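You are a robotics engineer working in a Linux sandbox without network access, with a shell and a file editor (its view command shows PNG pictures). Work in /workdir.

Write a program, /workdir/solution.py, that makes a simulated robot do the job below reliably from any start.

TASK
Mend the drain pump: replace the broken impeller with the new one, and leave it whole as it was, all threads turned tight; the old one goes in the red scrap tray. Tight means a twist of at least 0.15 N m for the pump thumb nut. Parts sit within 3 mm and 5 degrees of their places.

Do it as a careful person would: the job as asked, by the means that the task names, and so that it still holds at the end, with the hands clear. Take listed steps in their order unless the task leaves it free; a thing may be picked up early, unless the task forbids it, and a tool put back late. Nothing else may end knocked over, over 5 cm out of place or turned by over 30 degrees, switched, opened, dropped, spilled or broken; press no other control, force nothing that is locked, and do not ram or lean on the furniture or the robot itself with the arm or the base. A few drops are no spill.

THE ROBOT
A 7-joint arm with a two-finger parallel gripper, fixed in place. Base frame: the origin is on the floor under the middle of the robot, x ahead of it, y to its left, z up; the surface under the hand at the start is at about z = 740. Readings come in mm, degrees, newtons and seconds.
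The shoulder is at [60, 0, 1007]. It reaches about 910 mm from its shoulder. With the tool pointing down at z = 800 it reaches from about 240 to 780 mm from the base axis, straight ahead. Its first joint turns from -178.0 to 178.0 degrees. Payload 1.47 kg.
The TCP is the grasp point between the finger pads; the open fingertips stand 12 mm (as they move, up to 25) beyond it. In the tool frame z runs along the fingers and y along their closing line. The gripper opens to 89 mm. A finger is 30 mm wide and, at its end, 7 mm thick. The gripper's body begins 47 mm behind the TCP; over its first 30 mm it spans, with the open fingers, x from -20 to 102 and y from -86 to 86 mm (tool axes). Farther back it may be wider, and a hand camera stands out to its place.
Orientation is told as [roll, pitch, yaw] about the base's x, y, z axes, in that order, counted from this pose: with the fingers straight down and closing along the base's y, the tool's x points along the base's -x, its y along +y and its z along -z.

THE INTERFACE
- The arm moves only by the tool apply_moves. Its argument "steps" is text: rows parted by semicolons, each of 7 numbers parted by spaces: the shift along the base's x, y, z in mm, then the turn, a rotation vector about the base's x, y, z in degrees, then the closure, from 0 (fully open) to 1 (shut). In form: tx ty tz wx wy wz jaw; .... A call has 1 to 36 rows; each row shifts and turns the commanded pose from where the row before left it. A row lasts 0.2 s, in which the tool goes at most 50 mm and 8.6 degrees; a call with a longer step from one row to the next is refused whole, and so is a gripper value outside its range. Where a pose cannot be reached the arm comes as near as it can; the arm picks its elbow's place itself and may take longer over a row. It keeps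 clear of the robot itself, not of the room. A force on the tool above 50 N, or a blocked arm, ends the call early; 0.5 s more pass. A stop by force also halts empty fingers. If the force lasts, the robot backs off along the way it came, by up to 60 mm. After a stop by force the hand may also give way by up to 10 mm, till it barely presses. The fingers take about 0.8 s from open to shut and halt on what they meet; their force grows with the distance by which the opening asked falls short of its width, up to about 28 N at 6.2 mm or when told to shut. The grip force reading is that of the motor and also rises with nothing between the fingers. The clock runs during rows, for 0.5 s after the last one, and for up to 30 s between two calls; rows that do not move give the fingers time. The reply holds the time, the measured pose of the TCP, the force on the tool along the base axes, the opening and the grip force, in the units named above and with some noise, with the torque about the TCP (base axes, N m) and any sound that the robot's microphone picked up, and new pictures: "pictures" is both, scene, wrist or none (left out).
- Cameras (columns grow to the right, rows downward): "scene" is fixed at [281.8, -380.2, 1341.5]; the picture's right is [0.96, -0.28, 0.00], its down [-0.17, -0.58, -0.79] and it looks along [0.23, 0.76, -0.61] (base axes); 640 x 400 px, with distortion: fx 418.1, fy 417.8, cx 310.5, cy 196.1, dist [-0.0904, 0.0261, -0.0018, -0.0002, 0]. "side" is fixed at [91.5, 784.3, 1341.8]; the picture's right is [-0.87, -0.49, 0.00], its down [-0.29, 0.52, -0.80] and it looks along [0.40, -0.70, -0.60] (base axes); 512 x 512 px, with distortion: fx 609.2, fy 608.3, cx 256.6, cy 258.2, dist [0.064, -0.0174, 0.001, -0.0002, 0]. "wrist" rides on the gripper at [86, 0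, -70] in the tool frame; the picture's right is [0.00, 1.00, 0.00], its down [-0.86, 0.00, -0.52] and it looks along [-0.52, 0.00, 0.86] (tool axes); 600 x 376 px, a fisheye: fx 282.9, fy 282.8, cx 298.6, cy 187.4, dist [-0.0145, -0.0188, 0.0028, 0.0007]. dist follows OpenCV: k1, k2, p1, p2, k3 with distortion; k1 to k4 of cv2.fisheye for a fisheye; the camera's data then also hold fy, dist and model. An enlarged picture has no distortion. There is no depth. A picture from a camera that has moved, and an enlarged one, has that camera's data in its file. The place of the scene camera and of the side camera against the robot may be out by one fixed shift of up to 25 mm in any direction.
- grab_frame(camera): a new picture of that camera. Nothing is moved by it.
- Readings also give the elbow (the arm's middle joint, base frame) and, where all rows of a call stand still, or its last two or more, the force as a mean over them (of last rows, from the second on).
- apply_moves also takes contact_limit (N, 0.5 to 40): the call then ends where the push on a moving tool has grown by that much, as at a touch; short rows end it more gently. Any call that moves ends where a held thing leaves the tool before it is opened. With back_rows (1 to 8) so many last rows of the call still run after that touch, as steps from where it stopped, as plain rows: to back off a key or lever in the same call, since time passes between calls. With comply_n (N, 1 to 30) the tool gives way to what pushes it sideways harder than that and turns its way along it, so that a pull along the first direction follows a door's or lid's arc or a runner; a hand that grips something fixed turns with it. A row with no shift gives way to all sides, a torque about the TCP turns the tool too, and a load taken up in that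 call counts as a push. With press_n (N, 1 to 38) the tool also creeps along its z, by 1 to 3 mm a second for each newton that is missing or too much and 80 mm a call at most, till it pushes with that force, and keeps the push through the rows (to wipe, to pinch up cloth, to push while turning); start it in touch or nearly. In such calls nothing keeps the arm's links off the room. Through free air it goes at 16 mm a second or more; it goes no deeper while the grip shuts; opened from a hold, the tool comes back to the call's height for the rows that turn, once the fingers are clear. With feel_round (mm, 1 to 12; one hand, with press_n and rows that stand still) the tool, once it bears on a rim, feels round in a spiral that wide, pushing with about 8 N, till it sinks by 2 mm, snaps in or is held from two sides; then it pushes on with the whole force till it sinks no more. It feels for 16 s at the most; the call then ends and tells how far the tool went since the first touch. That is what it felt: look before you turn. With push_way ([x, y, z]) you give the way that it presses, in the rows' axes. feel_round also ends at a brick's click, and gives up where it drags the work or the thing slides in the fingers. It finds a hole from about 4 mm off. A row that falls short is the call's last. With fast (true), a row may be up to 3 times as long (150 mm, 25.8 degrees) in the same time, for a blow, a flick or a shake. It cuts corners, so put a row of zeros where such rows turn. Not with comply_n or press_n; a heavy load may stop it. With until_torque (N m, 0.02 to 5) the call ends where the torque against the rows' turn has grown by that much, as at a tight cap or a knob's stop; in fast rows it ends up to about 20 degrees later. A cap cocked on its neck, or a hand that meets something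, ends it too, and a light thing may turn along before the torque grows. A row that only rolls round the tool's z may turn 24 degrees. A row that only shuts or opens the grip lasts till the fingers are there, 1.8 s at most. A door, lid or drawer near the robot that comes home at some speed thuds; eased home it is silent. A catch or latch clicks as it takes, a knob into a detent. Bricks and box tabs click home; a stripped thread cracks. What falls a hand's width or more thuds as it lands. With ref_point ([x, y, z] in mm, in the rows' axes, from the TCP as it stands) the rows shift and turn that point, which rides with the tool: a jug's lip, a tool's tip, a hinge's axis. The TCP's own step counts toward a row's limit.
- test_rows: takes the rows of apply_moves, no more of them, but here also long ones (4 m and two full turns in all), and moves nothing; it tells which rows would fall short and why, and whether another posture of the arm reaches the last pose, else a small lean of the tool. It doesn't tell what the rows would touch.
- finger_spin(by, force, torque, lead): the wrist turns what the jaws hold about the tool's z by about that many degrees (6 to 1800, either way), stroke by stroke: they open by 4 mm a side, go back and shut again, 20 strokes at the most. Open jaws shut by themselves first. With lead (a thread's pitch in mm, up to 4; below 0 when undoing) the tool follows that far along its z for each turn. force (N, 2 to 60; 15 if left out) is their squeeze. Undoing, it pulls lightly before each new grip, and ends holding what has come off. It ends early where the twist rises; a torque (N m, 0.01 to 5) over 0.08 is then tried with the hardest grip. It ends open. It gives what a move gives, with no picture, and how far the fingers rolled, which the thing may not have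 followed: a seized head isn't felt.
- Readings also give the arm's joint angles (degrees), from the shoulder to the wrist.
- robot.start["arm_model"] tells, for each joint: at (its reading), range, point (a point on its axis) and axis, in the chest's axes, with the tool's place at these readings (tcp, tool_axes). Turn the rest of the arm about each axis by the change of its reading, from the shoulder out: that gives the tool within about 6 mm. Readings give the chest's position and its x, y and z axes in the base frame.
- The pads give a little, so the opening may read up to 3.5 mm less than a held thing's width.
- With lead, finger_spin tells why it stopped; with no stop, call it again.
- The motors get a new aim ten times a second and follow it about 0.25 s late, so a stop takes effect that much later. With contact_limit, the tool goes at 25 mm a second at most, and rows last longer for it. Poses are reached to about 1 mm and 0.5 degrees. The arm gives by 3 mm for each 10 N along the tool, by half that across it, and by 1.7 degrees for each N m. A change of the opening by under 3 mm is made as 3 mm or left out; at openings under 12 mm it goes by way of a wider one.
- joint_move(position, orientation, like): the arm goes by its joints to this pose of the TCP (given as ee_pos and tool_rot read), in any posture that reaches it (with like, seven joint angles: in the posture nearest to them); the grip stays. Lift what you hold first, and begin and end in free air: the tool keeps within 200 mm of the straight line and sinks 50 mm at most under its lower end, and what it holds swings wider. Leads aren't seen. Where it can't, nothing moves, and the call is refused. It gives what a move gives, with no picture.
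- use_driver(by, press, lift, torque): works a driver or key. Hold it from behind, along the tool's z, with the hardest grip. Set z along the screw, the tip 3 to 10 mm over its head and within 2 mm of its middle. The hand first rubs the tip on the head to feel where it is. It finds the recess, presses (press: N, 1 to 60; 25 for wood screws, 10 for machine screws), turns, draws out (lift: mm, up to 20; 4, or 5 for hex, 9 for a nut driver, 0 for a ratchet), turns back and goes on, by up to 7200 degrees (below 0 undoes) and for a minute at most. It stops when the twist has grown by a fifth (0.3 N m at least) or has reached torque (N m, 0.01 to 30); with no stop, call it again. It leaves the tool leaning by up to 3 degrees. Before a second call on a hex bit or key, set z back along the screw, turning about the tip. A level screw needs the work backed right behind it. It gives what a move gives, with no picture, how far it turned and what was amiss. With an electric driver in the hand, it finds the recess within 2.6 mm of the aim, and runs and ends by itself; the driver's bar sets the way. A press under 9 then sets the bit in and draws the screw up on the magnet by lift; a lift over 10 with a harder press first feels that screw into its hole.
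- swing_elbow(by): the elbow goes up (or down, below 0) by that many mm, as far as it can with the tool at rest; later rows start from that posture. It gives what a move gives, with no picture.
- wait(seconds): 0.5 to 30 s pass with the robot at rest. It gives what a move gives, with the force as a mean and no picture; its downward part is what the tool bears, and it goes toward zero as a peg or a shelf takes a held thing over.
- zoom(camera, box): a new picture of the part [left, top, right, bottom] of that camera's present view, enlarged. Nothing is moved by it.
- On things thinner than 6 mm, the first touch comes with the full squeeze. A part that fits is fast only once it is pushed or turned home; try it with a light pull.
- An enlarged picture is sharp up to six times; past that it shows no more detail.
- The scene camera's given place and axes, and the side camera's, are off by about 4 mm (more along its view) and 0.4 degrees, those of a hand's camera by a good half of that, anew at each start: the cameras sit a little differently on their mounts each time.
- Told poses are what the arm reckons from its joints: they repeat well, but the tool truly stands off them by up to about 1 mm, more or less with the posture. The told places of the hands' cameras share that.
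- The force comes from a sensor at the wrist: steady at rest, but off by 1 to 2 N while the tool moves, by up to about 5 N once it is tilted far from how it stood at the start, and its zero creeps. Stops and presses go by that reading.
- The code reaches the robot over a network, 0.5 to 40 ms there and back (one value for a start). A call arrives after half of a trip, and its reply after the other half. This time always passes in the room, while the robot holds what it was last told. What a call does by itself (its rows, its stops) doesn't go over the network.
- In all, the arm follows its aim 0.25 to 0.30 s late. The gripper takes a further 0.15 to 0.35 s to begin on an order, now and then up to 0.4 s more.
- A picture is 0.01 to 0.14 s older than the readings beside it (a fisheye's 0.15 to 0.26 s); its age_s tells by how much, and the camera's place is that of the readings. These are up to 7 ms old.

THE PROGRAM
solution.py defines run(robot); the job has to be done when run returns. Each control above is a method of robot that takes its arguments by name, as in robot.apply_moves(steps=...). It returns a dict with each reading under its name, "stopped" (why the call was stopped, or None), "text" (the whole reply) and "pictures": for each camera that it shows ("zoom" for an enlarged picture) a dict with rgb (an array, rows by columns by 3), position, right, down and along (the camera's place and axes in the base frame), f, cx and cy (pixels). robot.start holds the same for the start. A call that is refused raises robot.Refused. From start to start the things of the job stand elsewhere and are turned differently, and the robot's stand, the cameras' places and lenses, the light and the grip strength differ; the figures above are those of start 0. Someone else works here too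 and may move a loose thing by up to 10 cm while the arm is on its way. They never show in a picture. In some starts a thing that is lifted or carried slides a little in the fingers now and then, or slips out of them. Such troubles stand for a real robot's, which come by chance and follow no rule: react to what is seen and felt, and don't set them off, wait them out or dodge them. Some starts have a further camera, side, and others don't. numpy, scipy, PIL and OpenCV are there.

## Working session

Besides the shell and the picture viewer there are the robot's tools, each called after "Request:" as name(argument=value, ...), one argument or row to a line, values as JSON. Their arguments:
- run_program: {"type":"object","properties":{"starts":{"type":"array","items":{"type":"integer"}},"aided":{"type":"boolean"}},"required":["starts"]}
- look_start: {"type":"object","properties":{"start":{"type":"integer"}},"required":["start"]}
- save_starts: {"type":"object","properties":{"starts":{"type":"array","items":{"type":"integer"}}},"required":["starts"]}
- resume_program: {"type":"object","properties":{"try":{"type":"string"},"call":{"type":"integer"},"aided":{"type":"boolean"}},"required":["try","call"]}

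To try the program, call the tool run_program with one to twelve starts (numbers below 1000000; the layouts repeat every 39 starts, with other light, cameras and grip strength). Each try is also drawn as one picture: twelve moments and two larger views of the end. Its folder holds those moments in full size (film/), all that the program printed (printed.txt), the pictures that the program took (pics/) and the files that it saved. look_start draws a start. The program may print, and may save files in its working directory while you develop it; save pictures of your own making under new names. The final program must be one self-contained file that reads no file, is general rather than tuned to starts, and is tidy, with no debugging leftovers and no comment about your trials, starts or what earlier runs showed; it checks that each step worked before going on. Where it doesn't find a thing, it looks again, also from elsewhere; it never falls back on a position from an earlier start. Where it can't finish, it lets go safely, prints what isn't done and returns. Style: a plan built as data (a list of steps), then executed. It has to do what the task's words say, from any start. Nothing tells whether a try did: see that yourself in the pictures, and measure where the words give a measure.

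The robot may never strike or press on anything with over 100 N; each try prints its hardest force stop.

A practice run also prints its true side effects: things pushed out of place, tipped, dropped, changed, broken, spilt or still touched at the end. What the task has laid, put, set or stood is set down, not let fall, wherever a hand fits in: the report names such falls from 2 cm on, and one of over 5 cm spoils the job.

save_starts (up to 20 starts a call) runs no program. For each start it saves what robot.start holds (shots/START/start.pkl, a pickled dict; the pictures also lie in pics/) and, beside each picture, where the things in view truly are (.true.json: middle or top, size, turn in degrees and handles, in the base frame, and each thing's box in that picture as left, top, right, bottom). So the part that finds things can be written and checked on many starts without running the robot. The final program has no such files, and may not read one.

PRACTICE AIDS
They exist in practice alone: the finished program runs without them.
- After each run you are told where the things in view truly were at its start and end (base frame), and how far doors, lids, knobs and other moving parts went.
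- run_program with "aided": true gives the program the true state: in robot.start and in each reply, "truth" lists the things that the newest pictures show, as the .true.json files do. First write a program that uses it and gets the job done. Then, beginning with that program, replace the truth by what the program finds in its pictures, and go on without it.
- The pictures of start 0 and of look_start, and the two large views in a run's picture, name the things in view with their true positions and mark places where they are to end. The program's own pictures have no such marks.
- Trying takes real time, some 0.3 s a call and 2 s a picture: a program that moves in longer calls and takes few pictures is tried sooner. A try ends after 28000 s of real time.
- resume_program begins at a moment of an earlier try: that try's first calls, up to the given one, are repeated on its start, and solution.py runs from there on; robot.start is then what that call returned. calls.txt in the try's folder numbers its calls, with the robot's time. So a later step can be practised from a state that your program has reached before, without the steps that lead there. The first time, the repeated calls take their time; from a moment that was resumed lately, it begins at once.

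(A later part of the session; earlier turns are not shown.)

```bash
cd /workdir && wc -l src/*.py && cat src/a_head.py src/b_solids.py src/c_parts.py
```

```text
   98 src/a_head.py
  105 src/b_solids.py
   72 src/c_parts.py
  181 src/d_vision.py
  261 src/e_arm.py
  177 src/f_bench.py
  104 src/g_grips.py
  681 src/h_job.py
 1679 total
"""Replace the drain pump's impeller.

The hand camera finds every part by fitting the edges of a simple solid model to its pictures.
Lengths are in mm, angles in degrees, forces in N and twists in N m.
"""
from contextlib import suppress
from copy import copy
from dataclasses import dataclass
from itertools import product

import cv2
import numpy as np
from scipy import ndimage
from scipy.spatial.transform import Rotation

TABLE_Z = 740.0


class Trouble(Exception):
    """A step could not be done."""


class Dropped(Exception):
    """The held part has left the fingers."""


# ---------------------------------------------------------------- geometry

def wrap(angle, period=360.0):
    return (angle + period / 2) % period - period / 2


def heading(angle):
    return np.array([np.cos(np.radians(angle)), np.sin(np.radians(angle)), 0.0])


def bearing(vector):
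    return float(np.degrees(np.arctan2(vector[1], vector[0])))


def length(vector):
    return float(np.linalg.norm(vector))


def apart(points, place):
    """The level distance of each point from a place."""
    return np.linalg.norm(np.subtract(points, place)[..., :2], axis=-1)


def turn(vector):
    return Rotation.from_rotvec(vector, degrees=True).as_matrix()


def frame(position=(0, 0, 0), yaw=0.0, lean=(0, 0)):
    """A pose as a matrix: turned by yaw about z, then leant about a level axis."""
    pose = np.eye(4)
    pose[:3, :3] = turn([lean[0], lean[1], 0]) @ turn([0, 0, yaw])
    pose[:3, 3] = position
    return pose


def yaw_and_lean(pose):
    up = pose[:3, 2]
    lean = heading(bearing(up) + 90) * np.degrees(np.arctan2(length(up[:2]), up[2]))
    return bearing((turn(-lean) @ pose[:3, :3])[:, 0]), lean[:2]


def yaw_of(pose):
    return yaw_and_lean(pose)[0]


def tilt_of(pose):
    return length(yaw_and_lean(pose)[1])


def nudged(pose, change):
    """The pose shifted along and turned about its own axes."""
    step = np.eye(4)
    step[:3, :3], step[:3, 3] = turn(change[3:]), change[:3]
    return pose @ step


def raised(pose, by):
    return frame((0, 0, by)) @ pose


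def backed(pose, by):
    return pose @ frame((0, 0, by))


def moved(pose, points):
    return np.asarray(points, float) @ pose[:3, :3].T + pose[:3, 3]


def inverse(pose):
    return np.linalg.inv(pose)


# ---------------------------------------------------------------- solid models

def outline(discs, spacing):
    """Evenly spaced points, with their normals, round the convex hull of discs (x, y, radius)."""
    angles = np.radians(np.arange(0, 360, 7.5 if discs[0][2] > 1 else 90))
    ring = np.stack([np.cos(angles), np.sin(angles)], 1)
    cloud = np.vstack([[x, y] + radius * ring for x, y, radius in discs]).astype(np.float32)
    corners = cv2.convexHull(cloud)[:, 0].astype(float)
    sides = np.roll(corners, -1, 0) - corners
    sizes = np.linalg.norm(sides, axis=1)
    normals = np.stack([sides[:, 1], -sides[:, 0]], 1) / sizes[:, None]
    ends = np.cumsum(sizes)
    count = max(20, int(ends[-1] / spacing))
    along = (np.arange(count) + 0.5) * ends[-1] / count
    side = np.searchsorted(ends, along)
    points = corners[side] + sides[side] * (1 - (ends[side] - along) / sizes[side])[:, None]
    return points, normals[side], np.column_stack([normals, (normals * corners).sum(1)])


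def at_height(points, z):
    return np.column_stack([points, np.broadcast_to(z, len(points))])


class Prism:
    """The convex hull of some discs, extruded along the z of its own pose, with round holes.

    edges names the edges that show in a picture: top, foot, sides, and all for the holes' lower ends too."""

    def __init__(self, discs, low, high, holes=(), edges='top sides', spacing=2.0, pose=None):
        self.low, self.high, self.holes, self.edges = low, high, holes, edges
        self.pose = np.eye(4) if pose is None else pose
        self.rim, self.normals, walls = outline(discs, spacing)
        self.planes = np.vstack([np.insert(walls, 2, 0, 1), [0, 0, 1, high], [0, 0, -1, -low]])
        self.loops = [(self.rim, self.normals), *[outline([hole], spacing)[:2] for hole in holes]]

    def edge_points(self, eye):
        """Points on the edges, and the way that each edge runs, as seen from the eye."""
        points, ways = [np.zeros((0, 3))], [np.zeros((0, 3))]
        for name, z, count in (('top', self.high, None), ('foot', self.low, None if 'all' in self.edges else 1)):
            for loop, normals in self.loops[:count] * (name in self.edges):
                points.append(at_height(loop, z))
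                ways.append(at_height(normals[:, ::-1] * [-1, 1], 0))
        if 'sides' in self.edges:
            facing = ((moved(inverse(self.pose), eye)[:2] - self.rim) * self.normals).sum(1) > 0
            heights = np.arange(self.low + 1, self.high - 0.5, 2.0)
            for i in np.flatnonzero(facing != np.roll(facing, 1)):
                points.append(at_height(np.tile((self.rim[i] + self.rim[i - 1]) / 2, (len(heights), 1)), heights))
                ways.append(np.tile([0.0, 0.0, 1.0], (len(heights), 1)))
        return moved(self.pose, np.vstack(points)), np.vstack(ways) @ self.pose[:3, :3].T

    def distance(self, points):
        """At least how far each point lies outside the prism."""
        return (moved(inverse(self.pose), points) @ self.planes[:, :3].T - self.planes[:, 3]).max(1)

    def hides(self, points, eye, margin):
        """Which of the points are hidden from the eye by this prism, grown by the margin."""
        back = inverse(self.pose)
        points = moved(back, points)
        rays = moved(back, eye) - points
        room = self.planes[:, 3] + margin - points @ self.planes[:, :3].T
        rate = rays @ self.planes[:, :3].T
        share = room / np.where(np.abs(rate) < 1e-9, 1e-9, rate)
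        enter = np.where(rate <= -1e-9, share, 0).max(1).clip(0)
        leave = np.where(rate > -1e-9, share, 1).min(1)
        hidden = enter < leave
        for x, y, radius in self.holes:
            ends = [points[:, :2] + rays[:, :2] * t[:, None] - [x, y] for t in (enter, leave)]
            hidden &= np.maximum(*[np.linalg.norm(end, axis=1) for end in ends]) > radius - margin
        return hidden


def block(x0, x1, y0, y1, low, high, corner=0.3, **more):
    discs = [(x, y, corner) for x in (x0 + corner, x1 - corner) for y in (y0 + corner, y1 - corner)]
    return Prism(discs, low, high, **more)


def rod(radius, low, high, x=0.0, y=0.0, **more):
    return Prism([(x, y, radius)], low, high, **more)


def diamond(middle, end):
    return [(0, 0, middle), (STUD_X, 0, end), (-STUD_X, 0, end)]


def placed(solids, pose):
    """Copies of the solids, carried to a pose."""
    copies = [copy(solid) for solid in solids]
    for solid in copies:
        solid.pose = pose @ solid.pose
    return copies


def with_all_edges(solids):
    copies = placed(solids, np.eye(4))
    for solid in copies:
        solid.edges = 'top foot sides all'
    return copies


def cloud(solids, pose):
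    """Points round both ends of the solids."""
    rims = [moved(solid.pose, at_height(solid.rim, z)) for solid in solids for z in (solid.low, solid.high)]
    return moved(pose, np.vstack(rims))


# ---------------------------------------------------------------- the pump's parts and the hand
# Each part's origin is at the middle of its foot. The pump's x runs along its studs, its outlet points to -y.

STUD_X, STUD_TOP, SHAFT_TOP, PUMP_TOP = 50.0, 115.0, 80.0, 128.0
THREAD_LENGTH, THREAD_PITCH = 6.0, 1.0
SCRAP_TRAY, PARTS_TRAY, TRAY_FLOOR, TRAY_RIM = 130.0, 240.0, 4.0, 14.0
OUTLET_AXIS = frame((0, 0, 12.5), lean=(90, 0))

STUD = rod(3, 88, STUD_TOP - 1, spacing=1)
MOTOR = [
    block(-84.6, 84.6, -54.5, 54.5, 0, 6.3, edges='top', spacing=4),
    block(-33, 33, -30.2, 30.2, 6, 45.2, corner=2, edges='top', spacing=4),
    block(-23, 23, 30.2, 51.3, 6, 40.4, corner=3, edges='top', spacing=3),
    Prism(diamond(34, 12), 54.6, 62, edges='top'),
    rod(21.9, 62, 66.1, edges='top'),
    rod(3, 66, SHAFT_TOP - 1, spacing=1),
    *[rod(6.5, 62, 88, x=x, spacing=1.5) for x in (-STUD_X, STUD_X)],
    *placed([STUD], frame((-STUD_X, 0, 0))), *placed([STUD], frame((STUD_X, 0, 0))),
]
PLATE_TOP = np.array([(x, y, 6.3) for x in range(-78, 79, 6) for y in range(-48, 49, 6)])
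RED_BLOCK = np.array([[(x, y, 40) for x in range(-18, 19, 6)] for y in (40, 44, 48)], float)
HOUSING = [
    rod(29.15, 0, 32, holes=[(0, 0, 23.96)], edges='top foot sides'),
    *[Prism([(x, 0, 9.1), (0.68 * x, 0, 9.1)], 26, 32, holes=[(x, 0, 3.43)], edges='top', spacing=1.2)
      for x in (-STUD_X, STUD_X)],
    rod(9.5, 27, 48, pose=OUTLET_AXIS, edges='sides'),
    rod(9.8, 48, 54, pose=OUTLET_AXIS, edges='top'),
]
COVER = [
    Prism(diamond(29.15, 10.08), 0, 6, holes=[(x, 0, 3.44) for x in (-STUD_X, STUD_X)], edges='top foot'),
    rod(12, 6, 27, edges=''),
    rod(13.2, 27, 29, edges=''),
    rod(11.95, 29, 34.1, holes=[(0, 0, 8.93)], edges='top', spacing=1.5),
]
NUT = [
    rod(7, 0, 9, holes=[(0, 0, 3.28)], edges=''),
    rod(11.53, 9, 21, holes=[(0, 0, 3.28)], edges='top sides', spacing=1.5),
]


def impeller(vanes):
    return [
        rod(20, 0, 3.5, edges='top foot'),
        rod(7.5, 3.5, 22.15, spacing=1.2),
        *[block(6, 19.4, -0.95, 0.95, 3.5, 13.3, edges='top', spacing=1.2, pose=frame(yaw=yaw)) for yaw in vanes],
    ]


def tray(size):
    return [block(-size / 2, size / 2, -size / 2, size / 2, 0, TRAY_RIM, corner=8, edges='top', spacing=5)]


def finger_reach(opening):
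    """How far the fingertips stand beyond the TCP."""
    return float(np.interp(opening, [0, 18, 27, 36, 44, 62, 89], [24.5, 25.2, 24.9, 24.4, 23.7, 20.7, 12.0]))


def fingers(opening):
    """The fingers and their links in the hand's frame, whose z points up the tool and whose -x is the camera's side."""
    gap, tip = opening / 2, -finger_reach(opening)
    solids = [block(-15, 15, gap, gap + 8, tip, 47, edges='foot'),
              block(-13, 13, gap + 8, gap + 16, tip + 16, 47, edges='foot'),
              block(-18, 18, gap + 6, gap + 32, tip + 38, 47, edges='foot'),
              block(-18, 18, gap + 6, 86, tip + 52, 60, edges='foot')]
    return solids + placed(solids, frame(yaw=180))


CAMERA_BRACKET = block(-46, 20, -45, 45, 51, 55)
HAND_BODY = [block(-102, 20, -86, 86, 47, 150, corner=10), rod(55, 110, 320)]
WRIST = rod(50, -90, 90)
```

```bash
cd /workdir && cat src/d_vision.py
```

```text
# ---------------------------------------------------------------- pictures and model fitting

def lookup(image, pixels):
    """Bilinear samples of the image at an array of pixels with at least two leading axes."""
    flat = pixels.reshape(pixels.shape[0], -1, 2).astype(np.float32)
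    values = cv2.remap(image, flat[..., 0], flat[..., 1], cv2.INTER_LINEAR)
    return values.reshape(pixels.shape[:-1] + image.shape[2:])


def slopes_of(rgb):
    """The colour gradients along columns and rows, as a share of the brightness there."""
    smooth = cv2.GaussianBlur(rgb.astype(np.float32), (0, 0), 1.0)
    level = cv2.GaussianBlur(smooth.mean(2), (0, 0), 4.0)[..., None] + 40
    return [cv2.Sobel(smooth, cv2.CV_32F, *way) / 8 / level for way in ((1, 0), (0, 1))]


def contrast(dx, dy, normals):
    """How clearly the gradients show an edge with the given normal, from 0 to 1."""
    nx, ny = normals[..., :1], normals[..., 1:2]
    rise = (np.linalg.norm(dx * nx + dy * ny, axis=-1) - np.linalg.norm(dx * ny - dy * nx, axis=-1)).clip(0)
    return (rise / (rise + 0.02)).astype(np.float32)


class View:
    """A picture of the hand camera. mount corrects the camera's told pose; screens are solids in the way."""

    def __init__(self, picture, mount, screens=()):
        self.lens, self.rgb, self.mount, self.screens = picture, picture['rgb'], mount, list(screens)
        axes = np.column_stack([picture['right'], picture['down'], picture['along']])
        self.told = frame(picture['position'])
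        self.told[:3, :3] = Rotation.from_matrix(axes).as_matrix()
        self.slopes = slopes_of(self.rgb)

    def camera(self, change=0):
        return nudged(self.told, self.mount + change)

    def project(self, points, change=0):
        local = moved(inverse(self.camera(change)), points)
        spread, depth = np.maximum(np.hypot(local[..., 0], local[..., 1]), 1e-9), local[..., 2]
        if self.lens.get('model') == 'fisheye':
            angle = np.arctan2(spread, depth)
            scale = angle * np.polyval([*self.lens['dist'][::-1], 1], angle ** 2) / spread
        else:
            scale = 1 / np.maximum(depth, 1e-3)
        focus = [self.lens['f'], self.lens.get('fy', self.lens['f'])]
        return local[..., :2] * scale[..., None] * focus + [self.lens['cx'], self.lens['cy']]

    def shows(self, points):
        """Which points lie inside the picture and are not screened."""
        pixels, eye = self.project(points), self.camera()[:3, 3]
        seen = ((pixels > 3) & (pixels < np.array(self.rgb.shape[1::-1]) - 4)).all(-1)
        for solid in self.screens:
            seen[seen] = ~solid.hides(points[seen], eye, 0.5)
        return seen

    def colours_at(self, cells):
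        """The colours at a grid of points, and which of them the picture shows from well above."""
        eye = self.camera()[:3, 3]
        steep = np.linalg.norm(cells[..., :2] - eye[:2], axis=-1) < 1.5 * (eye[2] - cells[..., 2])
        steep[steep] = self.shows(cells[steep])
        return lookup(self.rgb, self.project(cells)).astype(np.float32), steep

    def edges_of(self, solids, pose):
        """The model's visible edge points, their normals in the picture and the mm that a pixel spans there."""
        eye = moved(inverse(pose), self.camera()[:3, 3])
        found = [solid.edge_points(eye) for solid in solids]
        points, ways = (np.vstack(column) for column in zip(*found))
        owner = np.repeat(np.arange(len(solids)), [len(p) for p, _ in found])
        seen = self.shows(moved(pose, points))
        for i, solid in enumerate(solids):
            for chosen, margin in ((seen & (owner == i), -0.15), (seen & (owner != i), 0.3)):
                seen[chosen] = ~solid.hides(points[chosen], eye, margin)
        points, ways = points[seen], ways[seen]
        pixels = self.project(moved(pose, points))
        run = self.project(moved(pose, points + 0.1 * ways)) - pixels
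        normals = run[:, ::-1] * [1, -1] / np.maximum(np.linalg.norm(run, axis=1), 1e-9)[:, None]
        across = np.cross(ways, points - eye)
        across /= np.linalg.norm(across, axis=1)[:, None]
        shift = self.project(moved(pose, points + across)) - pixels
        return points, normals, 1 / np.abs((shift * normals).sum(1)).clip(0.05)

    def match(self, pixels, normals, grain, reach):
        """For each model edge point the best picture edge within reach: its offset in pixels and its contrast."""
        count = int(np.clip(2 * reach / np.median(grain), 4, 40))
        steps = np.linspace(-2, 2, 2 * count + 1)
        offsets = steps * (reach / grain)[:, None]
        line = pixels[:, None] + offsets[..., None] * normals[:, None]
        aside = (normals[:, ::-1] * [1.5, -1.5])[:, None]
        profile = np.mean([contrast(*(lookup(slope, line + k * aside) for slope in self.slopes), normals[:, None])
                           for k in (-1, 0, 1)], 0)
        left, middle, right = profile[:, :-2], profile[:, 1:-1], profile[:, 2:]
        merit = np.where((middle >= left) & (middle > right), middle * np.exp(-steps[1:-1] ** 2 / 2), 0)
        rows, best = np.arange(len(pixels)), merit.argmax(1)
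        left, middle, right = left[rows, best], middle[rows, best], right[rows, best]
        between = 0.5 * (left - right) / np.minimum(left - 2 * middle + right, -1e-9)
        offset = offsets[rows, best + 1] + between.clip(-0.5, 0.5) * (offsets[:, 1] - offsets[:, 0])
        return offset, np.where(merit[rows, best] > 0, middle, 0)


@dataclass
class Fit:
    pose: np.ndarray
    score: float
    count: int
    mount_change: np.ndarray

    def evidence(self):
        """How many more edge points the pictures confirm than chance would."""
        return self.count * (self.score - 0.33)


def fit(views, solids, pose, freedom, reaches=(2.5, 1.5, 1.0, 0.6, 0.4, 0.4), mount_freedom=(0,) * 6):
    """Refine a pose till the model's edges lie on the pictures' edges.

    freedom is how far the pose may be off along and about its own axes, mount_freedom the same for the camera.
    The score is the share of the visible edge points that the pictures confirm."""
    spread = np.array([*freedom, *mount_freedom], float)
    free, change, score = np.flatnonzero(spread), np.zeros(12), 0.0
    for reach in reaches:
        slopes, errors, clarity, grains = [], [], [], []
        now = nudged(pose, change[:6])
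        for view in views:
            points, normals, grain = view.edges_of(solids, now)
            if len(points) < 8:
                continue
            pixels = view.project(moved(now, points), change[6:])
            offset, strength = view.match(pixels, normals, grain, max(reach, np.median(grain)))
            trials = [change + 0.01 * np.eye(12)[i] for i in free]
            shifts = [view.project(moved(nudged(pose, t[:6]), points), t[6:]) - pixels for t in trials]
            slopes.append(np.stack([(s * normals).sum(1) * grain / 0.01 for s in shifts], 1))
            errors.append(offset * grain)
            clarity.append(strength)
            grains.append(grain)
        if not errors:
            return Fit(pose, 0.0, 0, change[6:])
        slopes, errors, clarity, grains = (np.concatenate(column) for column in (slopes, errors, clarity, grains))
        step, prior = np.zeros(len(free)), 1 / spread[free] ** 2
        for _ in range(4):
            weights = clarity / (1 + ((errors - slopes @ step) / (0.7 * grains.clip(reach))) ** 2) ** 2
            step = np.linalg.solve(slopes.T * weights @ slopes + np.diag(prior),
                                   slopes.T * weights @ errors - prior * change[free])
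        change[free] += step
        score = float(np.mean((np.abs(errors - slopes @ step) < 0.8 * grains.clip(0.55)) * (clarity / 0.4).clip(0, 1)))
    return Fit(nudged(pose, change[:6]), score, len(errors), change[6:])


def sweep(view, solids, pose, span, turns, keep=4, step=None):
    """Of the pose's turns, shifted about on a grid, those at which the picture shows most of the edges."""
    step = step or max(1.0, span / 10)
    ticks = np.arange(-span, span + step / 2, step)
    shifts = at_height(np.stack(np.meshgrid(ticks, ticks), -1).reshape(-1, 2), 0) @ pose[:3, :3].T
    maps, scores = None, np.zeros((len(turns), len(shifts)))
    for i, turned in enumerate(pose @ turns):
        points, normals, grain = view.edges_of(solids, turned)
        if len(points) < 8:
            continue
        if maps is None:
            size = 2 * int(0.7 * step / np.median(grain)) + 3
            maps = [contrast(*view.slopes, heading(22.5 * k)) for k in range(8)]
            maps = [cv2.blur(cv2.dilate(m, np.ones((size, size), np.uint8)), (size, size)) for m in maps]
        bins = np.round(np.degrees(np.arctan2(normals[:, 1], normals[:, 0])) / 22.5).astype(int) % 8
        pixels = view.project(moved(turned, points)[:, None] + shifts)
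        scores[i] = sum(lookup(maps[k], pixels[bins == k]).sum(0) for k in set(bins)) / len(points)
    scores = scores.reshape(len(turns), len(ticks), len(ticks))
    peaks = np.where(scores == ndimage.maximum_filter(scores, 3), scores, 0).reshape(len(turns), -1)
    best = np.unravel_index(np.argsort(-peaks, axis=None)[:keep], peaks.shape)
    return [frame(shifts[k]) @ pose @ turns[i] for i, k in zip(*best)]


def spins(yaws):
    return np.array([frame(yaw=yaw) for yaw in yaws])


def search(view, solids, pose, span, yaws, freedom):
    """The best fit of the model within a span and some turns of the given pose."""
    starts = sweep(view, solids, pose, span, spins(yaws))
    if span > 20:
        starts = [sweep(view, solids, start, span / 7, spins(range(-6, 7, 2)), keep=1)[0] for start in starts]
    return max((fit([view], solids, start, freedom) for start in [pose, *starts]), key=lambda found: found.score)
```

```bash
cd /workdir && cat src/e_arm.py src/f_bench.py
```

```text
# ---------------------------------------------------------------- the arm

SHOULDER = np.array([60.0, 0.0, 1007.0])
WRIST_REACH = 646.0
FULL_OPENING = 89.0
HIGH_UP = 1090.0
FARTHEST = 960.0
LEANS = range(-25, 56, 5)  # about the closing line; at the low end the camera comes near the table
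GAPE = 16.0                # by which the fingers open wider than a part


def outward(position):
    return bearing(np.asarray(position) - SHOULDER)


def easy_yaw(position):
    """The hand's yaw at which the last joint is in the middle of its range: the camera points away from the robot."""
    return outward(position) - 180


def wrist_turn(hand):
    return wrap(yaw_of(hand) - easy_yaw(hand[:3, 3]))


def lean_out(position, angle):
    """The lean that points the fingers away from the robot."""
    return angle * heading(outward(position) - 90)[:2]


def wrist_frame(hand):
    """Where the arm's wrist lies at this pose of the hand: the hand nods about the frame's z."""
    up = hand[:3, 2]
    axis = np.cross(up, hand[:3, 3] - SHOULDER)
    axis /= length(axis)
    pose = frame(hand[:3, 3] + 247 * up - 76 * np.cross(axis, up))
    pose[:3, :3] = np.column_stack([up, np.cross(axis, up), axis])
    return pose


def spare_reach(hand):
    """How much farther the arm could stretch at this pose of the hand."""
    return WRIST_REACH - length(wrist_frame(hand)[:3, 3] - SHOULDER)


def reachable(hand):
    """The same pose, leant outward about the TCP as far as it takes to reach it."""
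    leant = hand.copy()
    for angle in np.arange(0, 50, 0.25):
        leant[:3, :3] = frame(lean=lean_out(hand[:3, 3], angle))[:3, :3] @ hand[:3, :3]
        if spare_reach(leant) >= 0:
            return leant
    return hand


def between(start, goal, share):
    """The pose that lies a share of the way from one pose to another close by."""
    pose = frame(start[:3, 3] + share * (goal - start)[:3, 3])
    pose[:3, :3] = turn(share * turn_from(start, goal)) @ start[:3, :3]
    return pose


def turn_from(start, goal):
    return Rotation.from_matrix(goal[:3, :3] @ start[:3, :3].T).as_rotvec(degrees=True)


def gap(one, other):
    """How far two poses are apart, a degree counting as a mm."""
    return length([*(one - other)[:3, 3], *turn_from(one, other)])


class Arm:
    """Moves the hand. aim is the commanded pose, which the measured one follows to about half a mm."""

    def __init__(self, robot):
        self.robot, self.reply = robot, robot.start
        self.aim, self.jaw = self.hand, float(np.clip(1 - self.opening / FULL_OPENING, 0, 1))
        self.width_held, self.sounds = None, ''
        self.mount = np.zeros(6)
        self.lens = robot.grab_frame(camera='wrist')['pictures']['wrist']
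        self.camera_in_hand = inverse(self.hand) @ View(self.lens, self.mount).told

    @property
    def hand(self):
        pose = frame(self.reply['ee_pos'])
        pose[:3, :3] = Rotation.from_euler('xyz', self.reply['tool_rot'], degrees=True).as_matrix()
        return pose

    @property
    def position(self):
        return np.array(self.reply['ee_pos'], float)

    @property
    def force(self):
        return np.array(self.reply.get('mean force', self.reply['contact_force']), float)

    @property
    def opening(self):
        return self.reply['opening']

    def note(self, reply):
        """Take in a reply. Returns why its call was stopped, if it was."""
        self.reply = reply
        self.sounds += ' '.join(line for line in reply['text'].splitlines() if line.startswith('heard'))
        return reply['stopped'] or ''

    def follow(self, poses, rest=0, **stops):
        """Run through the poses, a row each, then rest for some rows. Returns why it was stopped, if it was."""
        poses = [*poses, *(poses[-1:] or [self.aim]) * rest]
        for first in range(0, len(poses), 36):
            path = [self.aim, *poses[first:first + 36]]
            rows = [(*(after - before)[:3, 3], *turn_from(before, after), self.jaw) for before, after in zip(path, path[1:])]
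            text = '; '.join(' '.join(f'{value:.4f}' for value in row) for row in rows)
            stopped = self.note(self.robot.apply_moves(steps=text, **stops))
            self.track(path, stopped)
            if self.width_held and (self.opening < self.width_held - 4 or 'left the tool' in stopped):
                self.width_held = None
                raise Dropped('the held part left the fingers')
            if stopped:
                return stopped
        return None

    def track(self, path, stopped):
        """Work out where a call has left the commanded pose; in free air the measured pose corrects it."""
        hand, self.aim = self.hand, path[-1]
        if 'on the row' in stopped:
            passed = [between(*ends, share) for ends in zip(path, path[1:]) for share in np.linspace(0, 1, 9)]
            self.aim = min(passed, key=lambda pose: gap(pose, hand))
        elif stopped or (gap(self.aim, hand) > 4 and length(self.force) < 3):
            self.aim = hand
        elif gap(path[0], path[-1]) > 2 and gap(path[-2], path[-1]) < 5 and length(self.force) < 1.5:
            self.aim = between(self.aim, hand, 0.25)

    def resume_aim(self):
        """With open fingers, draw the commanded position halfway to the measured one."""
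        self.aim = frame((self.hand - self.aim)[:3, 3] / 2) @ self.aim

    def path_to(self, goal, stride):
        """Poses up to the goal, turning the hand the way that keeps the last joint within its range."""
        start, (yaw, lean), (_, goal_lean) = self.aim[:3, 3], yaw_and_lean(self.aim), yaw_and_lean(goal)
        wound = easy_yaw(start) - self.reply['joint angles'][6]
        yaw, goal_yaw = wound + wrap(yaw - wound), easy_yaw(goal[:3, 3]) + wrist_turn(goal)
        shift, spin, tip = goal[:3, 3] - start, goal_yaw - yaw, goal_lean - lean
        count = int(max(length(shift) / stride, np.hypot(spin, length(tip)) / 8)) + 1
        return [frame(start + share * shift, yaw + share * spin, lean + share * tip)
                for share in np.linspace(0, 1, count + 1)[1:]]

    def go(self, goal, stride=40.0, rest=1):
        """Move through free air."""
        goal = reachable(goal)
        for _ in range(3):
            stopped = self.follow(self.path_to(goal, stride), rest)
            if gap(self.hand, goal) < 5:
                return
            if stopped and length(self.force) > 10:
                break
        raise Trouble(f'the hand did not get to {np.round(goal[:3, 3])}')

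    def go_through(self, poses, stride=30.0):
        """Move through free air by way of poses that lie close together."""
        steps = []
        for start, end in zip([self.aim, *poses], map(reachable, poses)):
            start = steps[-1] if steps else start
            count = int(max(length((end - start)[:3, 3]) / stride, length(turn_from(start, end)) / 8.3)) + 1
            steps += [between(start, end, share) for share in np.linspace(0, 1, count + 1)[1:]]
        self.follow(steps, rest=1)
        if gap(self.hand, steps[-1]) > 5:
            raise Trouble(f'the hand did not get to {np.round(steps[-1][:3, 3])}')

    def feel_to(self, goal, limit=4.0, stride=2.0):
        """Move slowly, stopping at a touch. Returns how far short of the goal the hand stays."""
        goal = reachable(goal)
        self.follow(self.path_to(goal, stride), contact_limit=limit)
        return length(self.position - goal[:3, 3])

    def shift(self, by, stride=10.0, rest=0, **stops):
        shares = np.linspace(0, 1, int(length(by) / stride) + 2)[1:]
        return self.follow([frame(share * np.asarray(by)) @ self.aim for share in shares], rest, **stops)

    def roll(self, by, rise=0.0, stride=23.0, rest=0, **stops):
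        """Turn about the tool's axis, anticlockwise as seen from above."""
        shares = np.linspace(0, 1, int(abs(by) / stride) + 2)[1:]
        return self.follow([raised(self.aim @ frame(yaw=share * by), share * rise) for share in shares], rest, **stops)

    def feel_round(self):
        """Press the held part down lightly and circle with it till it sinks onto its studs."""
        self.follow([], rest=10, press_n=6, feel_round=3)
        self.aim = self.hand

    def holds_twist(self, twist):
        """Whether what is between the fingers withstands this twist, clockwise. Ends open."""
        stopped = self.note(self.robot.finger_spin(by=60, force=28, torque=twist, lead=THREAD_PITCH))
        self.aim, self.jaw, self.width_held = self.hand, 1 - self.opening / FULL_OPENING, None
        return 'torque asked' in stopped

    def pause(self):
        self.follow([], rest=3)

    def rise_to(self, height):
        if self.position[2] < height - 2:
            self.go(raised(self.aim, height - self.aim[2, 3]), rest=0)

    def bear(self, way, force, done):
        """Pull (way 1) or push (way -1) straight, harder and harder up to the force, till done() holds.

        The arm bends under the load, so each step also takes out the side force. Ends unloaded."""
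        finished = False
        for _ in range(60):
            stopped = self.shift([*np.clip(0.2 * self.force[:2], -1.5, 1.5), 1.5 * way])
            finished = done()
            if stopped or finished or abs(self.force[2]) > force:
                break
        if abs(self.force[2]) > 3:
            self.shift((self.hand - self.aim)[:3, 3], stride=4.0)
        return finished

    def right_posture(self):
        """Turning the hand lets the elbow sink to one side, and leaning it may turn the wrist over; undo both."""
        if abs(self.reply['joint angles'][4]) > 100:
            self.follow(self.path_to(raised(self.aim, max(0, HIGH_UP - self.aim[2, 3])), 40.0))
            side = outward(self.position)
            place = [*(SHOULDER + 420 * heading(side))[:2], HIGH_UP]
            like = [side, 10, 0, 90, 0, 80, 0]
            self.note(self.robot.joint_move(position=place, orientation=[0, 0, wrap(side - 180)], like=like))
            self.aim = self.hand
        for _ in range(12):
            height = self.reply['elbow'][2]
            if abs(self.reply['joint angles'][2]) < 30:
                return
            self.note(self.robot.swing_elbow(by=12))
            if self.reply['elbow'][2] < height + 3:
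                return

    def open_to(self, opening):
        self.jaw, self.width_held = float(np.clip(1 - opening / FULL_OPENING, 0, 1)), None
        self.follow([], rest=1)

    def grip(self, width, slack=2.0):
        """Shut the fingers. Returns whether they hold something of that width."""
        self.jaw = 1.0
        self.follow([], rest=1)
        self.pause()
        return -3.5 < self.opening - width < slack

    def screens(self):
        return placed([*fingers(self.opening), CAMERA_BRACKET], self.hand)

    def look(self):
        return View(self.robot.grab_frame(camera='wrist')['pictures']['wrist'], self.mount, self.screens())

    def look_at(self, points):
        """An enlarged picture of the part of the view that holds the points."""
        whole = View(self.lens, self.mount)
        whole.told = self.hand @ self.camera_in_hand
        pixels, size = whole.project(points), self.lens['rgb'].shape[1::-1]
        low, high = pixels.min(0) - 6, pixels.max(0) + 6
        low = np.clip(low, 0, np.subtract(size, 40))
        high = np.clip(high, low + 40, size)
        reply = self.robot.zoom(camera='wrist', box=[int(v) for v in (*low, *high)])
        return View(reply['pictures']['zoom'], self.mount, self.screens())


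# ---------------------------------------------------------------- finding things on the bench

def greenness(rgb):
    red, green, blue = np.moveaxis(rgb, -1, 0)
    return np.where(green > red, (2 * green - red - blue) / (red + green + blue + 20), 0)


def is_red(rgb):
    return rgb[..., 0] > 1.3 * rgb[..., 1:].max(-1) + 10


def is_blue(rgb):
    return (rgb[..., 2] > 1.3 * rgb[..., 0] + 5) & (rgb[..., 2] > 1.1 * rgb[..., 1])


def is_tawny(rgb):
    return (rgb[..., 0] > 1.3 * rgb[..., 2]) & (rgb[..., 1] > 1.15 * rgb[..., 2]) & (rgb[..., 1] > 0.6 * rgb[..., 0])


def is_brass(rgb):
    return is_tawny(rgb) | (rgb[..., :2].min(-1) > 235)


def is_pale(rgb):
    return (rgb.min(-1) > 0.72 * rgb.max(-1)) & (rgb.min(-1) > 50) & (greenness(rgb) < 0.06)


def grid(middle, span, step):
    """Level cells about a point; columns run along x and rows along y."""
    ticks = np.arange(-span, span + step / 2, step)
    return np.stack([*np.meshgrid(ticks, ticks), np.zeros((len(ticks),) * 2)], -1) + middle


def shifted(image, by):
    return cv2.warpAffine(image, np.float32([[1, 0, -by[0]], [0, 1, -by[1]]]), image.shape[::-1])


def spot(views, part, middle, span):
    """Likely places of a part's foot at the height of middle, best first, by the edge and colour of its round top."""
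    edge_radius, tint_radius, height = part.ring
    step = max(span / 300, 0.8)
    cells = grid(np.add(middle, [0, 0, height]), span, step)
    total, count = 0, 0.3
    for view in views:
        rgb, seen = view.colours_at(cells)
        (dx, dy), tint = slopes_of(rgb), (part.tint(rgb) & seen).astype(np.float32)
        edge_share, tint_share = 0, 0
        for way in map(heading, range(0, 180, 15)):
            across = np.linalg.norm(dx * way[0] + dy * way[1], axis=-1)
            along = np.linalg.norm(dx * way[1] - dy * way[0], axis=-1)
            edges = ((across - along) / (across + along + 0.015) * seen).astype(np.float32)
            for side in (way / step, -way / step):
                edge_share += shifted(edges, edge_radius * side) / 24
                tint_share += shifted(tint, tint_radius * side) / 24
        merit = edge_share * np.clip(tint_share / 0.6, 0, 1)
        total += ndimage.maximum_filter(merit, 5) if len(views) > 1 else merit
        count += seen
    merit = cv2.GaussianBlur(total / count, (0, 0), 0.8)
    peaks = (merit == ndimage.maximum_filter(merit, int(20 / step))) & (merit > 0.08)
    return cells[peaks][np.argsort(-merit[peaks])] - [0, 0, height]


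def patches(views, part, bench, middle, span, heights):
    """Likely places of a part's middle however it lies, best first: where the views agree on a patch of its colour."""
    step = max(span / 200, 2.0)
    layers = np.array([grid([*middle[:2], TABLE_Z + height], span, step) for height in heights])
    votes, count = np.zeros(layers.shape[:3]), np.full(layers.shape[:3], 0.7)
    possible = (layers[..., 2] < TABLE_Z + 40) | (apart(layers, bench.pump_place) < 70 + part.radius / 2)
    for view, (i, cells) in product(views, enumerate(layers)):
        (rgb, seen), eye = view.colours_at(cells), view.camera()[:3, 3]
        behind = eye + (cells - eye) * (eye[2] - TABLE_Z) / (eye[2] - cells[..., 2:])
        tinted = seen & part.tint(rgb) & bench.is_open(behind)
        if part.tint is is_pale:
            level = rgb.mean(-1)
            brighter = level > 1.08 * cv2.medianBlur(level.astype(np.uint8), 2 * int(45 / step) + 1)
            tinted = (tinted & brighter) * np.where(view.shows(behind), 1, 0.6)
        votes[i] += tinted
        count[i] += seen
    blur = min(part.radius, 30) / step / 2
    merit = ndimage.gaussian_filter(votes * possible / count, (0, blur, blur), mode='constant')
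    peaks = (merit == ndimage.maximum_filter(merit, (2 * len(heights), int(4 * blur), int(4 * blur)))) & (merit > 0.08)
    return layers[peaks][np.argsort(-merit[peaks])]


def attitudes(part, tilt, step=18):
    """The ways in which a part may lie on a floor at this tilt, its middle over the origin."""
    poses = [frame(yaw=azimuth) @ frame(yaw=yaw, lean=(0, tilt)) @ frame((0, 0, -part.height / 2))
             for azimuth in np.arange(0, 360, step / max(np.sin(np.radians(tilt)), 0.01))
             for yaw in (range(0, int(part.period), step) if part.period > 30 else [0])]
    points = cloud(part.solids, np.eye(4))
    return np.array([raised(pose, -moved(pose, points)[:, 2].min()) for pose in poses])


def fit_any_way(views, part, middle, others):
    """The best fit of a part whose middle is near a point, lying any way up on the table or on other solids."""
    def refined(pose):
        found = fit(views, solids, pose, part.freedom(10, 15), np.geomspace(2.5 * step, 0.5, 8))
        points = cloud(solids, found.pose)
        found.score *= -3.5 < min(points[:, 2].min() - TABLE_Z, *[other.distance(points).min() for other in others]) < 10
        return found

    solids, step = with_all_edges(part.solids), part.radius / 12 + 0.6
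    floor = frame([*middle[:2], TABLE_Z + 2 if middle[2] < TABLE_Z + 50 else middle[2] - part.height / 2])
    clearest = sorted(views, key=lambda view: -view.shows(grid(middle, part.radius, step)).sum())[:2]
    fits = [refined(start) for view, tilt in product(clearest, range(0, 181, 18))
            for start in sweep(view, solids, floor, 6 * step, attitudes(part, tilt), 2, step)]
    return max((refined(found.pose) for found in sorted(fits, key=Fit.evidence)[-6:]), key=Fit.evidence)


def find_square(cells, mask, size):
    """The pose of the square that the mask fills best, and how well it stands out, up to 1."""
    step = cells[0, 1, 0] - cells[0, 0, 0]
    around, best = grid(np.zeros(3), step * int(0.75 * size / step + 5), step), (-1.0, None)
    for yaw in range(0, 90, 3):
        extent = np.abs(around @ turn([0, 0, yaw])).max(-1) - size / 2
        inner, outer = (extent > -20) & (extent < 0), (extent > 2) & (extent < 18)
        merit = cv2.filter2D(mask.astype(np.float32), -1, inner / inner.sum() - outer / outer.sum())
        if merit.max() > best[0]:
            best = float(merit.max()), frame(cells.reshape(-1, 3)[merit.argmax()], yaw)
    return best[::-1]


class Bench:
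    """A map of the table: where it is bare, where the trays lie and where tall things stand."""

    STEP = 4.0

    def __init__(self, views):
        self.cells = grid([550, 250, TABLE_Z], 640, self.STEP)
        colours, seen = (np.array(column) for column in zip(*(view.colours_at(self.cells) for view in views)))

        def mostly(masks):
            return seen.any(0) & ((masks & seen).sum(0) >= 0.45 * seen.sum(0))

        green = np.array([cv2.blur(greenness(rgb), (3, 3)) for rgb in colours])
        usual = np.median(green[seen & (green > 0.05)])
        bare = ndimage.binary_opening(mostly(green > 0.55 * usual), iterations=2)
        labels, _ = ndimage.label(bare)
        self.bare = labels == np.bincount(labels[bare]).argmax()
        self.top = np.zeros(bare.shape, np.uint8)
        cv2.fillConvexPoly(self.top, cv2.convexHull(cv2.findNonZero(self.bare.astype(np.uint8))), 1)
        self.top = self.top.astype(bool)
        self.room, self.inland = (ndimage.distance_transform_edt(mask) * self.STEP for mask in (self.bare, self.top))
        covered, red = self.top & ~bare, mostly(is_red(colours))
        scrap, self.scrap_merit = find_square(self.cells, red, SCRAP_TRAY)
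        parts, _ = find_square(self.cells, covered & ~red, PARTS_TRAY)
        self.scrap_tray, self.parts_tray = (fit(views, tray(size), pose, (20, 20, 0, 0, 0, 5), (14, 10, 6, 4, 2, 2)).pose
                                            for pose, size in ((scrap, SCRAP_TRAY), (parts, PARTS_TRAY)))
        for pose, size in ((self.scrap_tray, SCRAP_TRAY), (self.parts_tray, PARTS_TRAY)):
            covered &= ~within(pose, size + 24, self.cells)
        self.covered, self.tall, self.pump_place = covered, np.zeros_like(covered), None

    def mark_tall(self, pump):
        """Whatever hides much of the table, apart from the trays and the pump, counts as tall."""
        self.pump_place = pump[:3, 3]
        beyond_pump = apart(self.cells, self.pump_place) > 110
        labels, _ = ndimage.label(ndimage.binary_opening(self.covered & beyond_pump, iterations=4))
        self.tall = (labels > 0) & (np.bincount(labels.ravel())[labels] * self.STEP ** 2 > 12000)

    def tall_points(self):
        heights = (45 + 1.4 * self.STEP * ndimage.distance_transform_edt(self.tall | ~self.top)).clip(0, 270)
        chosen = self.tall[::3, ::3]
        return at_height(self.cells[::3, ::3][chosen][:, :2], TABLE_Z + heights[::3, ::3][chosen])

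    def is_open(self, points):
        """Whether a small part could lie at each point."""
        column, row = np.round((points - self.cells[0, 0]) / self.STEP).astype(int).clip(0, len(self.top) - 1).T[:2]
        return (self.top & ~self.tall)[row, column].T

    def rim_points(self):
        return np.vstack([cloud(tray(SCRAP_TRAY), self.scrap_tray), cloud(tray(PARTS_TRAY), self.parts_tray)])


def within(pose, size, points):
    return np.abs(moved(inverse(pose), points)[..., :2]).max(-1) < size / 2
```

```bash
cd /workdir && cat src/g_grips.py
```

```text
# ---------------------------------------------------------------- the parts and how to hold them

@dataclass(eq=False)
class Part:
    name: str
    solids: list
    tint: object            # tells the part's colour from others
    ring: tuple             # its round top: the radius of an edge, a radius that shows the colour, the height
    radius: float           # of its footprint
    height: float
    period: float           # the turn after which it looks the same
    handles: tuple          # the widths across which it can be held, each with its height; the usual one first
    hold: float             # the TCP's height over its foot in the usual grip
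    grips: tuple            # the hand's yaws in that grip
    seat: np.ndarray        # its place on the pump
    entry: float            # its height over the seat as it meets the studs or the shaft
    seatings: tuple = (0,)  # the yaws at which it may sit there
    loose: float = 0.0      # how high over the seat it comes to rest when set on
    mounted: bool = True
    rest: float = 0.0       # how high over the seat it stands now
    pose: np.ndarray = None
    fallen: bool = False    # it may lie any way up

    def freedom(self, shift, tilt=0):
        """How far a fit may move the part, along and about its own axes."""
        return shift, shift, shift if tilt else 3, tilt, tilt, max(tilt, 5) * (self.period > 30)

    def middle(self, pose):
        return moved(pose, [0, 0, self.height / 2])


@dataclass
class Grip:
    pose: np.ndarray  # the part's, in the hand
    width: float

    def hand_at(self, pose):
        return pose @ inverse(self.pose)

    def solids(self):
        return [*fingers(self.width + GAPE), *HAND_BODY]

    def way_out(self, part):
        """How far the opened hand has to back off to be clear of the part."""
        return cloud(part.solids, self.pose)[:, 2].max() + finger_reach(self.width) + 12

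    def standing_lean(self):
        """The hand's lean about its own axes, within its limits, at which the part is most nearly upright."""
        return frame(lean=np.clip(-yaw_and_lean(self.pose)[1], (-10, LEANS[0]), (10, LEANS[-1])))


def make_parts():
    def nut(name, x):
        yaws = tuple(range(0, 360, 30))
        return Part(name, NUT, is_brass, (11.5, 7.5, 21), radius=12, height=21, period=30, handles=((23.7, 15),),
                    hold=32, grips=yaws, seat=frame((x, 0, 100)), entry=15, seatings=yaws, loose=THREAD_LENGTH)

    def wheel(name, vanes, tint, hold, mounted):
        return Part(name, impeller(vanes), tint, (20, 14, 3.5), radius=20, height=23, period=360 / len(vanes),
                    handles=((15, 19), (40, 2)), hold=hold, grips=vanes, seat=frame((0, 0, 67)), entry=13,
                    seatings=vanes, loose=2.5, mounted=mounted)

    parts = [
        nut('first nut', -STUD_X),
        nut('second nut', STUD_X),
        Part('cover', COVER, is_blue, (8.9, 10.6, 34), radius=60, height=34, period=180, handles=((26.5, 28), (58.3, 3)),
             hold=33.5, grips=(0, 180), seat=frame((0, 0, 94)), entry=21),
        Part('housing', HOUSING, is_pale, (24, 26.5, 32), radius=60, height=32, period=360, handles=((58, 24), (58, 12)),
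             hold=39.4, grips=(43, 137, 223, 317), seat=frame((0, 0, 62)), entry=27),
        wheel('old impeller', (0, 180), is_tawny, 34.5, mounted=True),
        wheel('new impeller', (0, 90, 180, 270), is_pale, 38.7, mounted=False),
    ]
    return {part.name: part for part in parts}


def usual_grips(part):
    return [Grip(inverse(frame((0, 0, part.hold), yaw)), part.handles[0][0]) for yaw in part.grips]


def leaning_grips(part):
    """Ways to hold a part that lies tilted, far off or hemmed in: each with a cost, low where it can be stood up well."""
    points, tilt = cloud(part.solids, part.pose), tilt_of(part.pose)
    if 13 < tilt < 167:
        yaws = bearing(part.pose[:3, 2]) + np.array([0, 180])
    else:
        yaws = easy_yaw(part.pose[:3, 3]) + np.arange(-150, 151, 15)
    ways = list(product(part.handles, yaws))
    if abs(tilt - 90) < 25:
        ways += product([(part.height, part.height / 2)], yaws + 90)
    for ((width, height), yaw), lean in product(ways, LEANS):
        hand = frame(moved(part.pose, [0, 0, height]), yaw) @ frame(lean=(0, lean))
        local, grip = moved(inverse(hand), points), Grip(inverse(hand) @ part.pose, width)
        standing, across = grip.standing_lean(), np.abs(local[:, 1])
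        beside = local[(across > width / 2 + 3.5) & (across < (width + GAPE) / 2 + 9)]
        cost = tilt_of(standing @ grip.pose) + 0.3 * (abs(lean) + tilt_of(standing))
        for aside in np.arange(-12, 13, 1.5):
            depth = min(14, -1 - beside[np.abs(beside[:, 0] - aside) < 16, 2].max(initial=-100))
            for up, spare in ((hand[2, :3], 1.5), (standing[2, :3], -4)):
                depth = min(depth, (aside * up[0] - 15 * abs(up[0]) - (local @ up).min() - spare) / up[2])
            rise, firmness = depth - finger_reach(width), min(depth, 15 - abs(aside), 7)
            if depth > 1.5 and local[:, 2].max() + rise < 45:
                yield cost + 4 * (7 - firmness), Grip(frame((-aside, 0, rise)) @ grip.pose, width)
```

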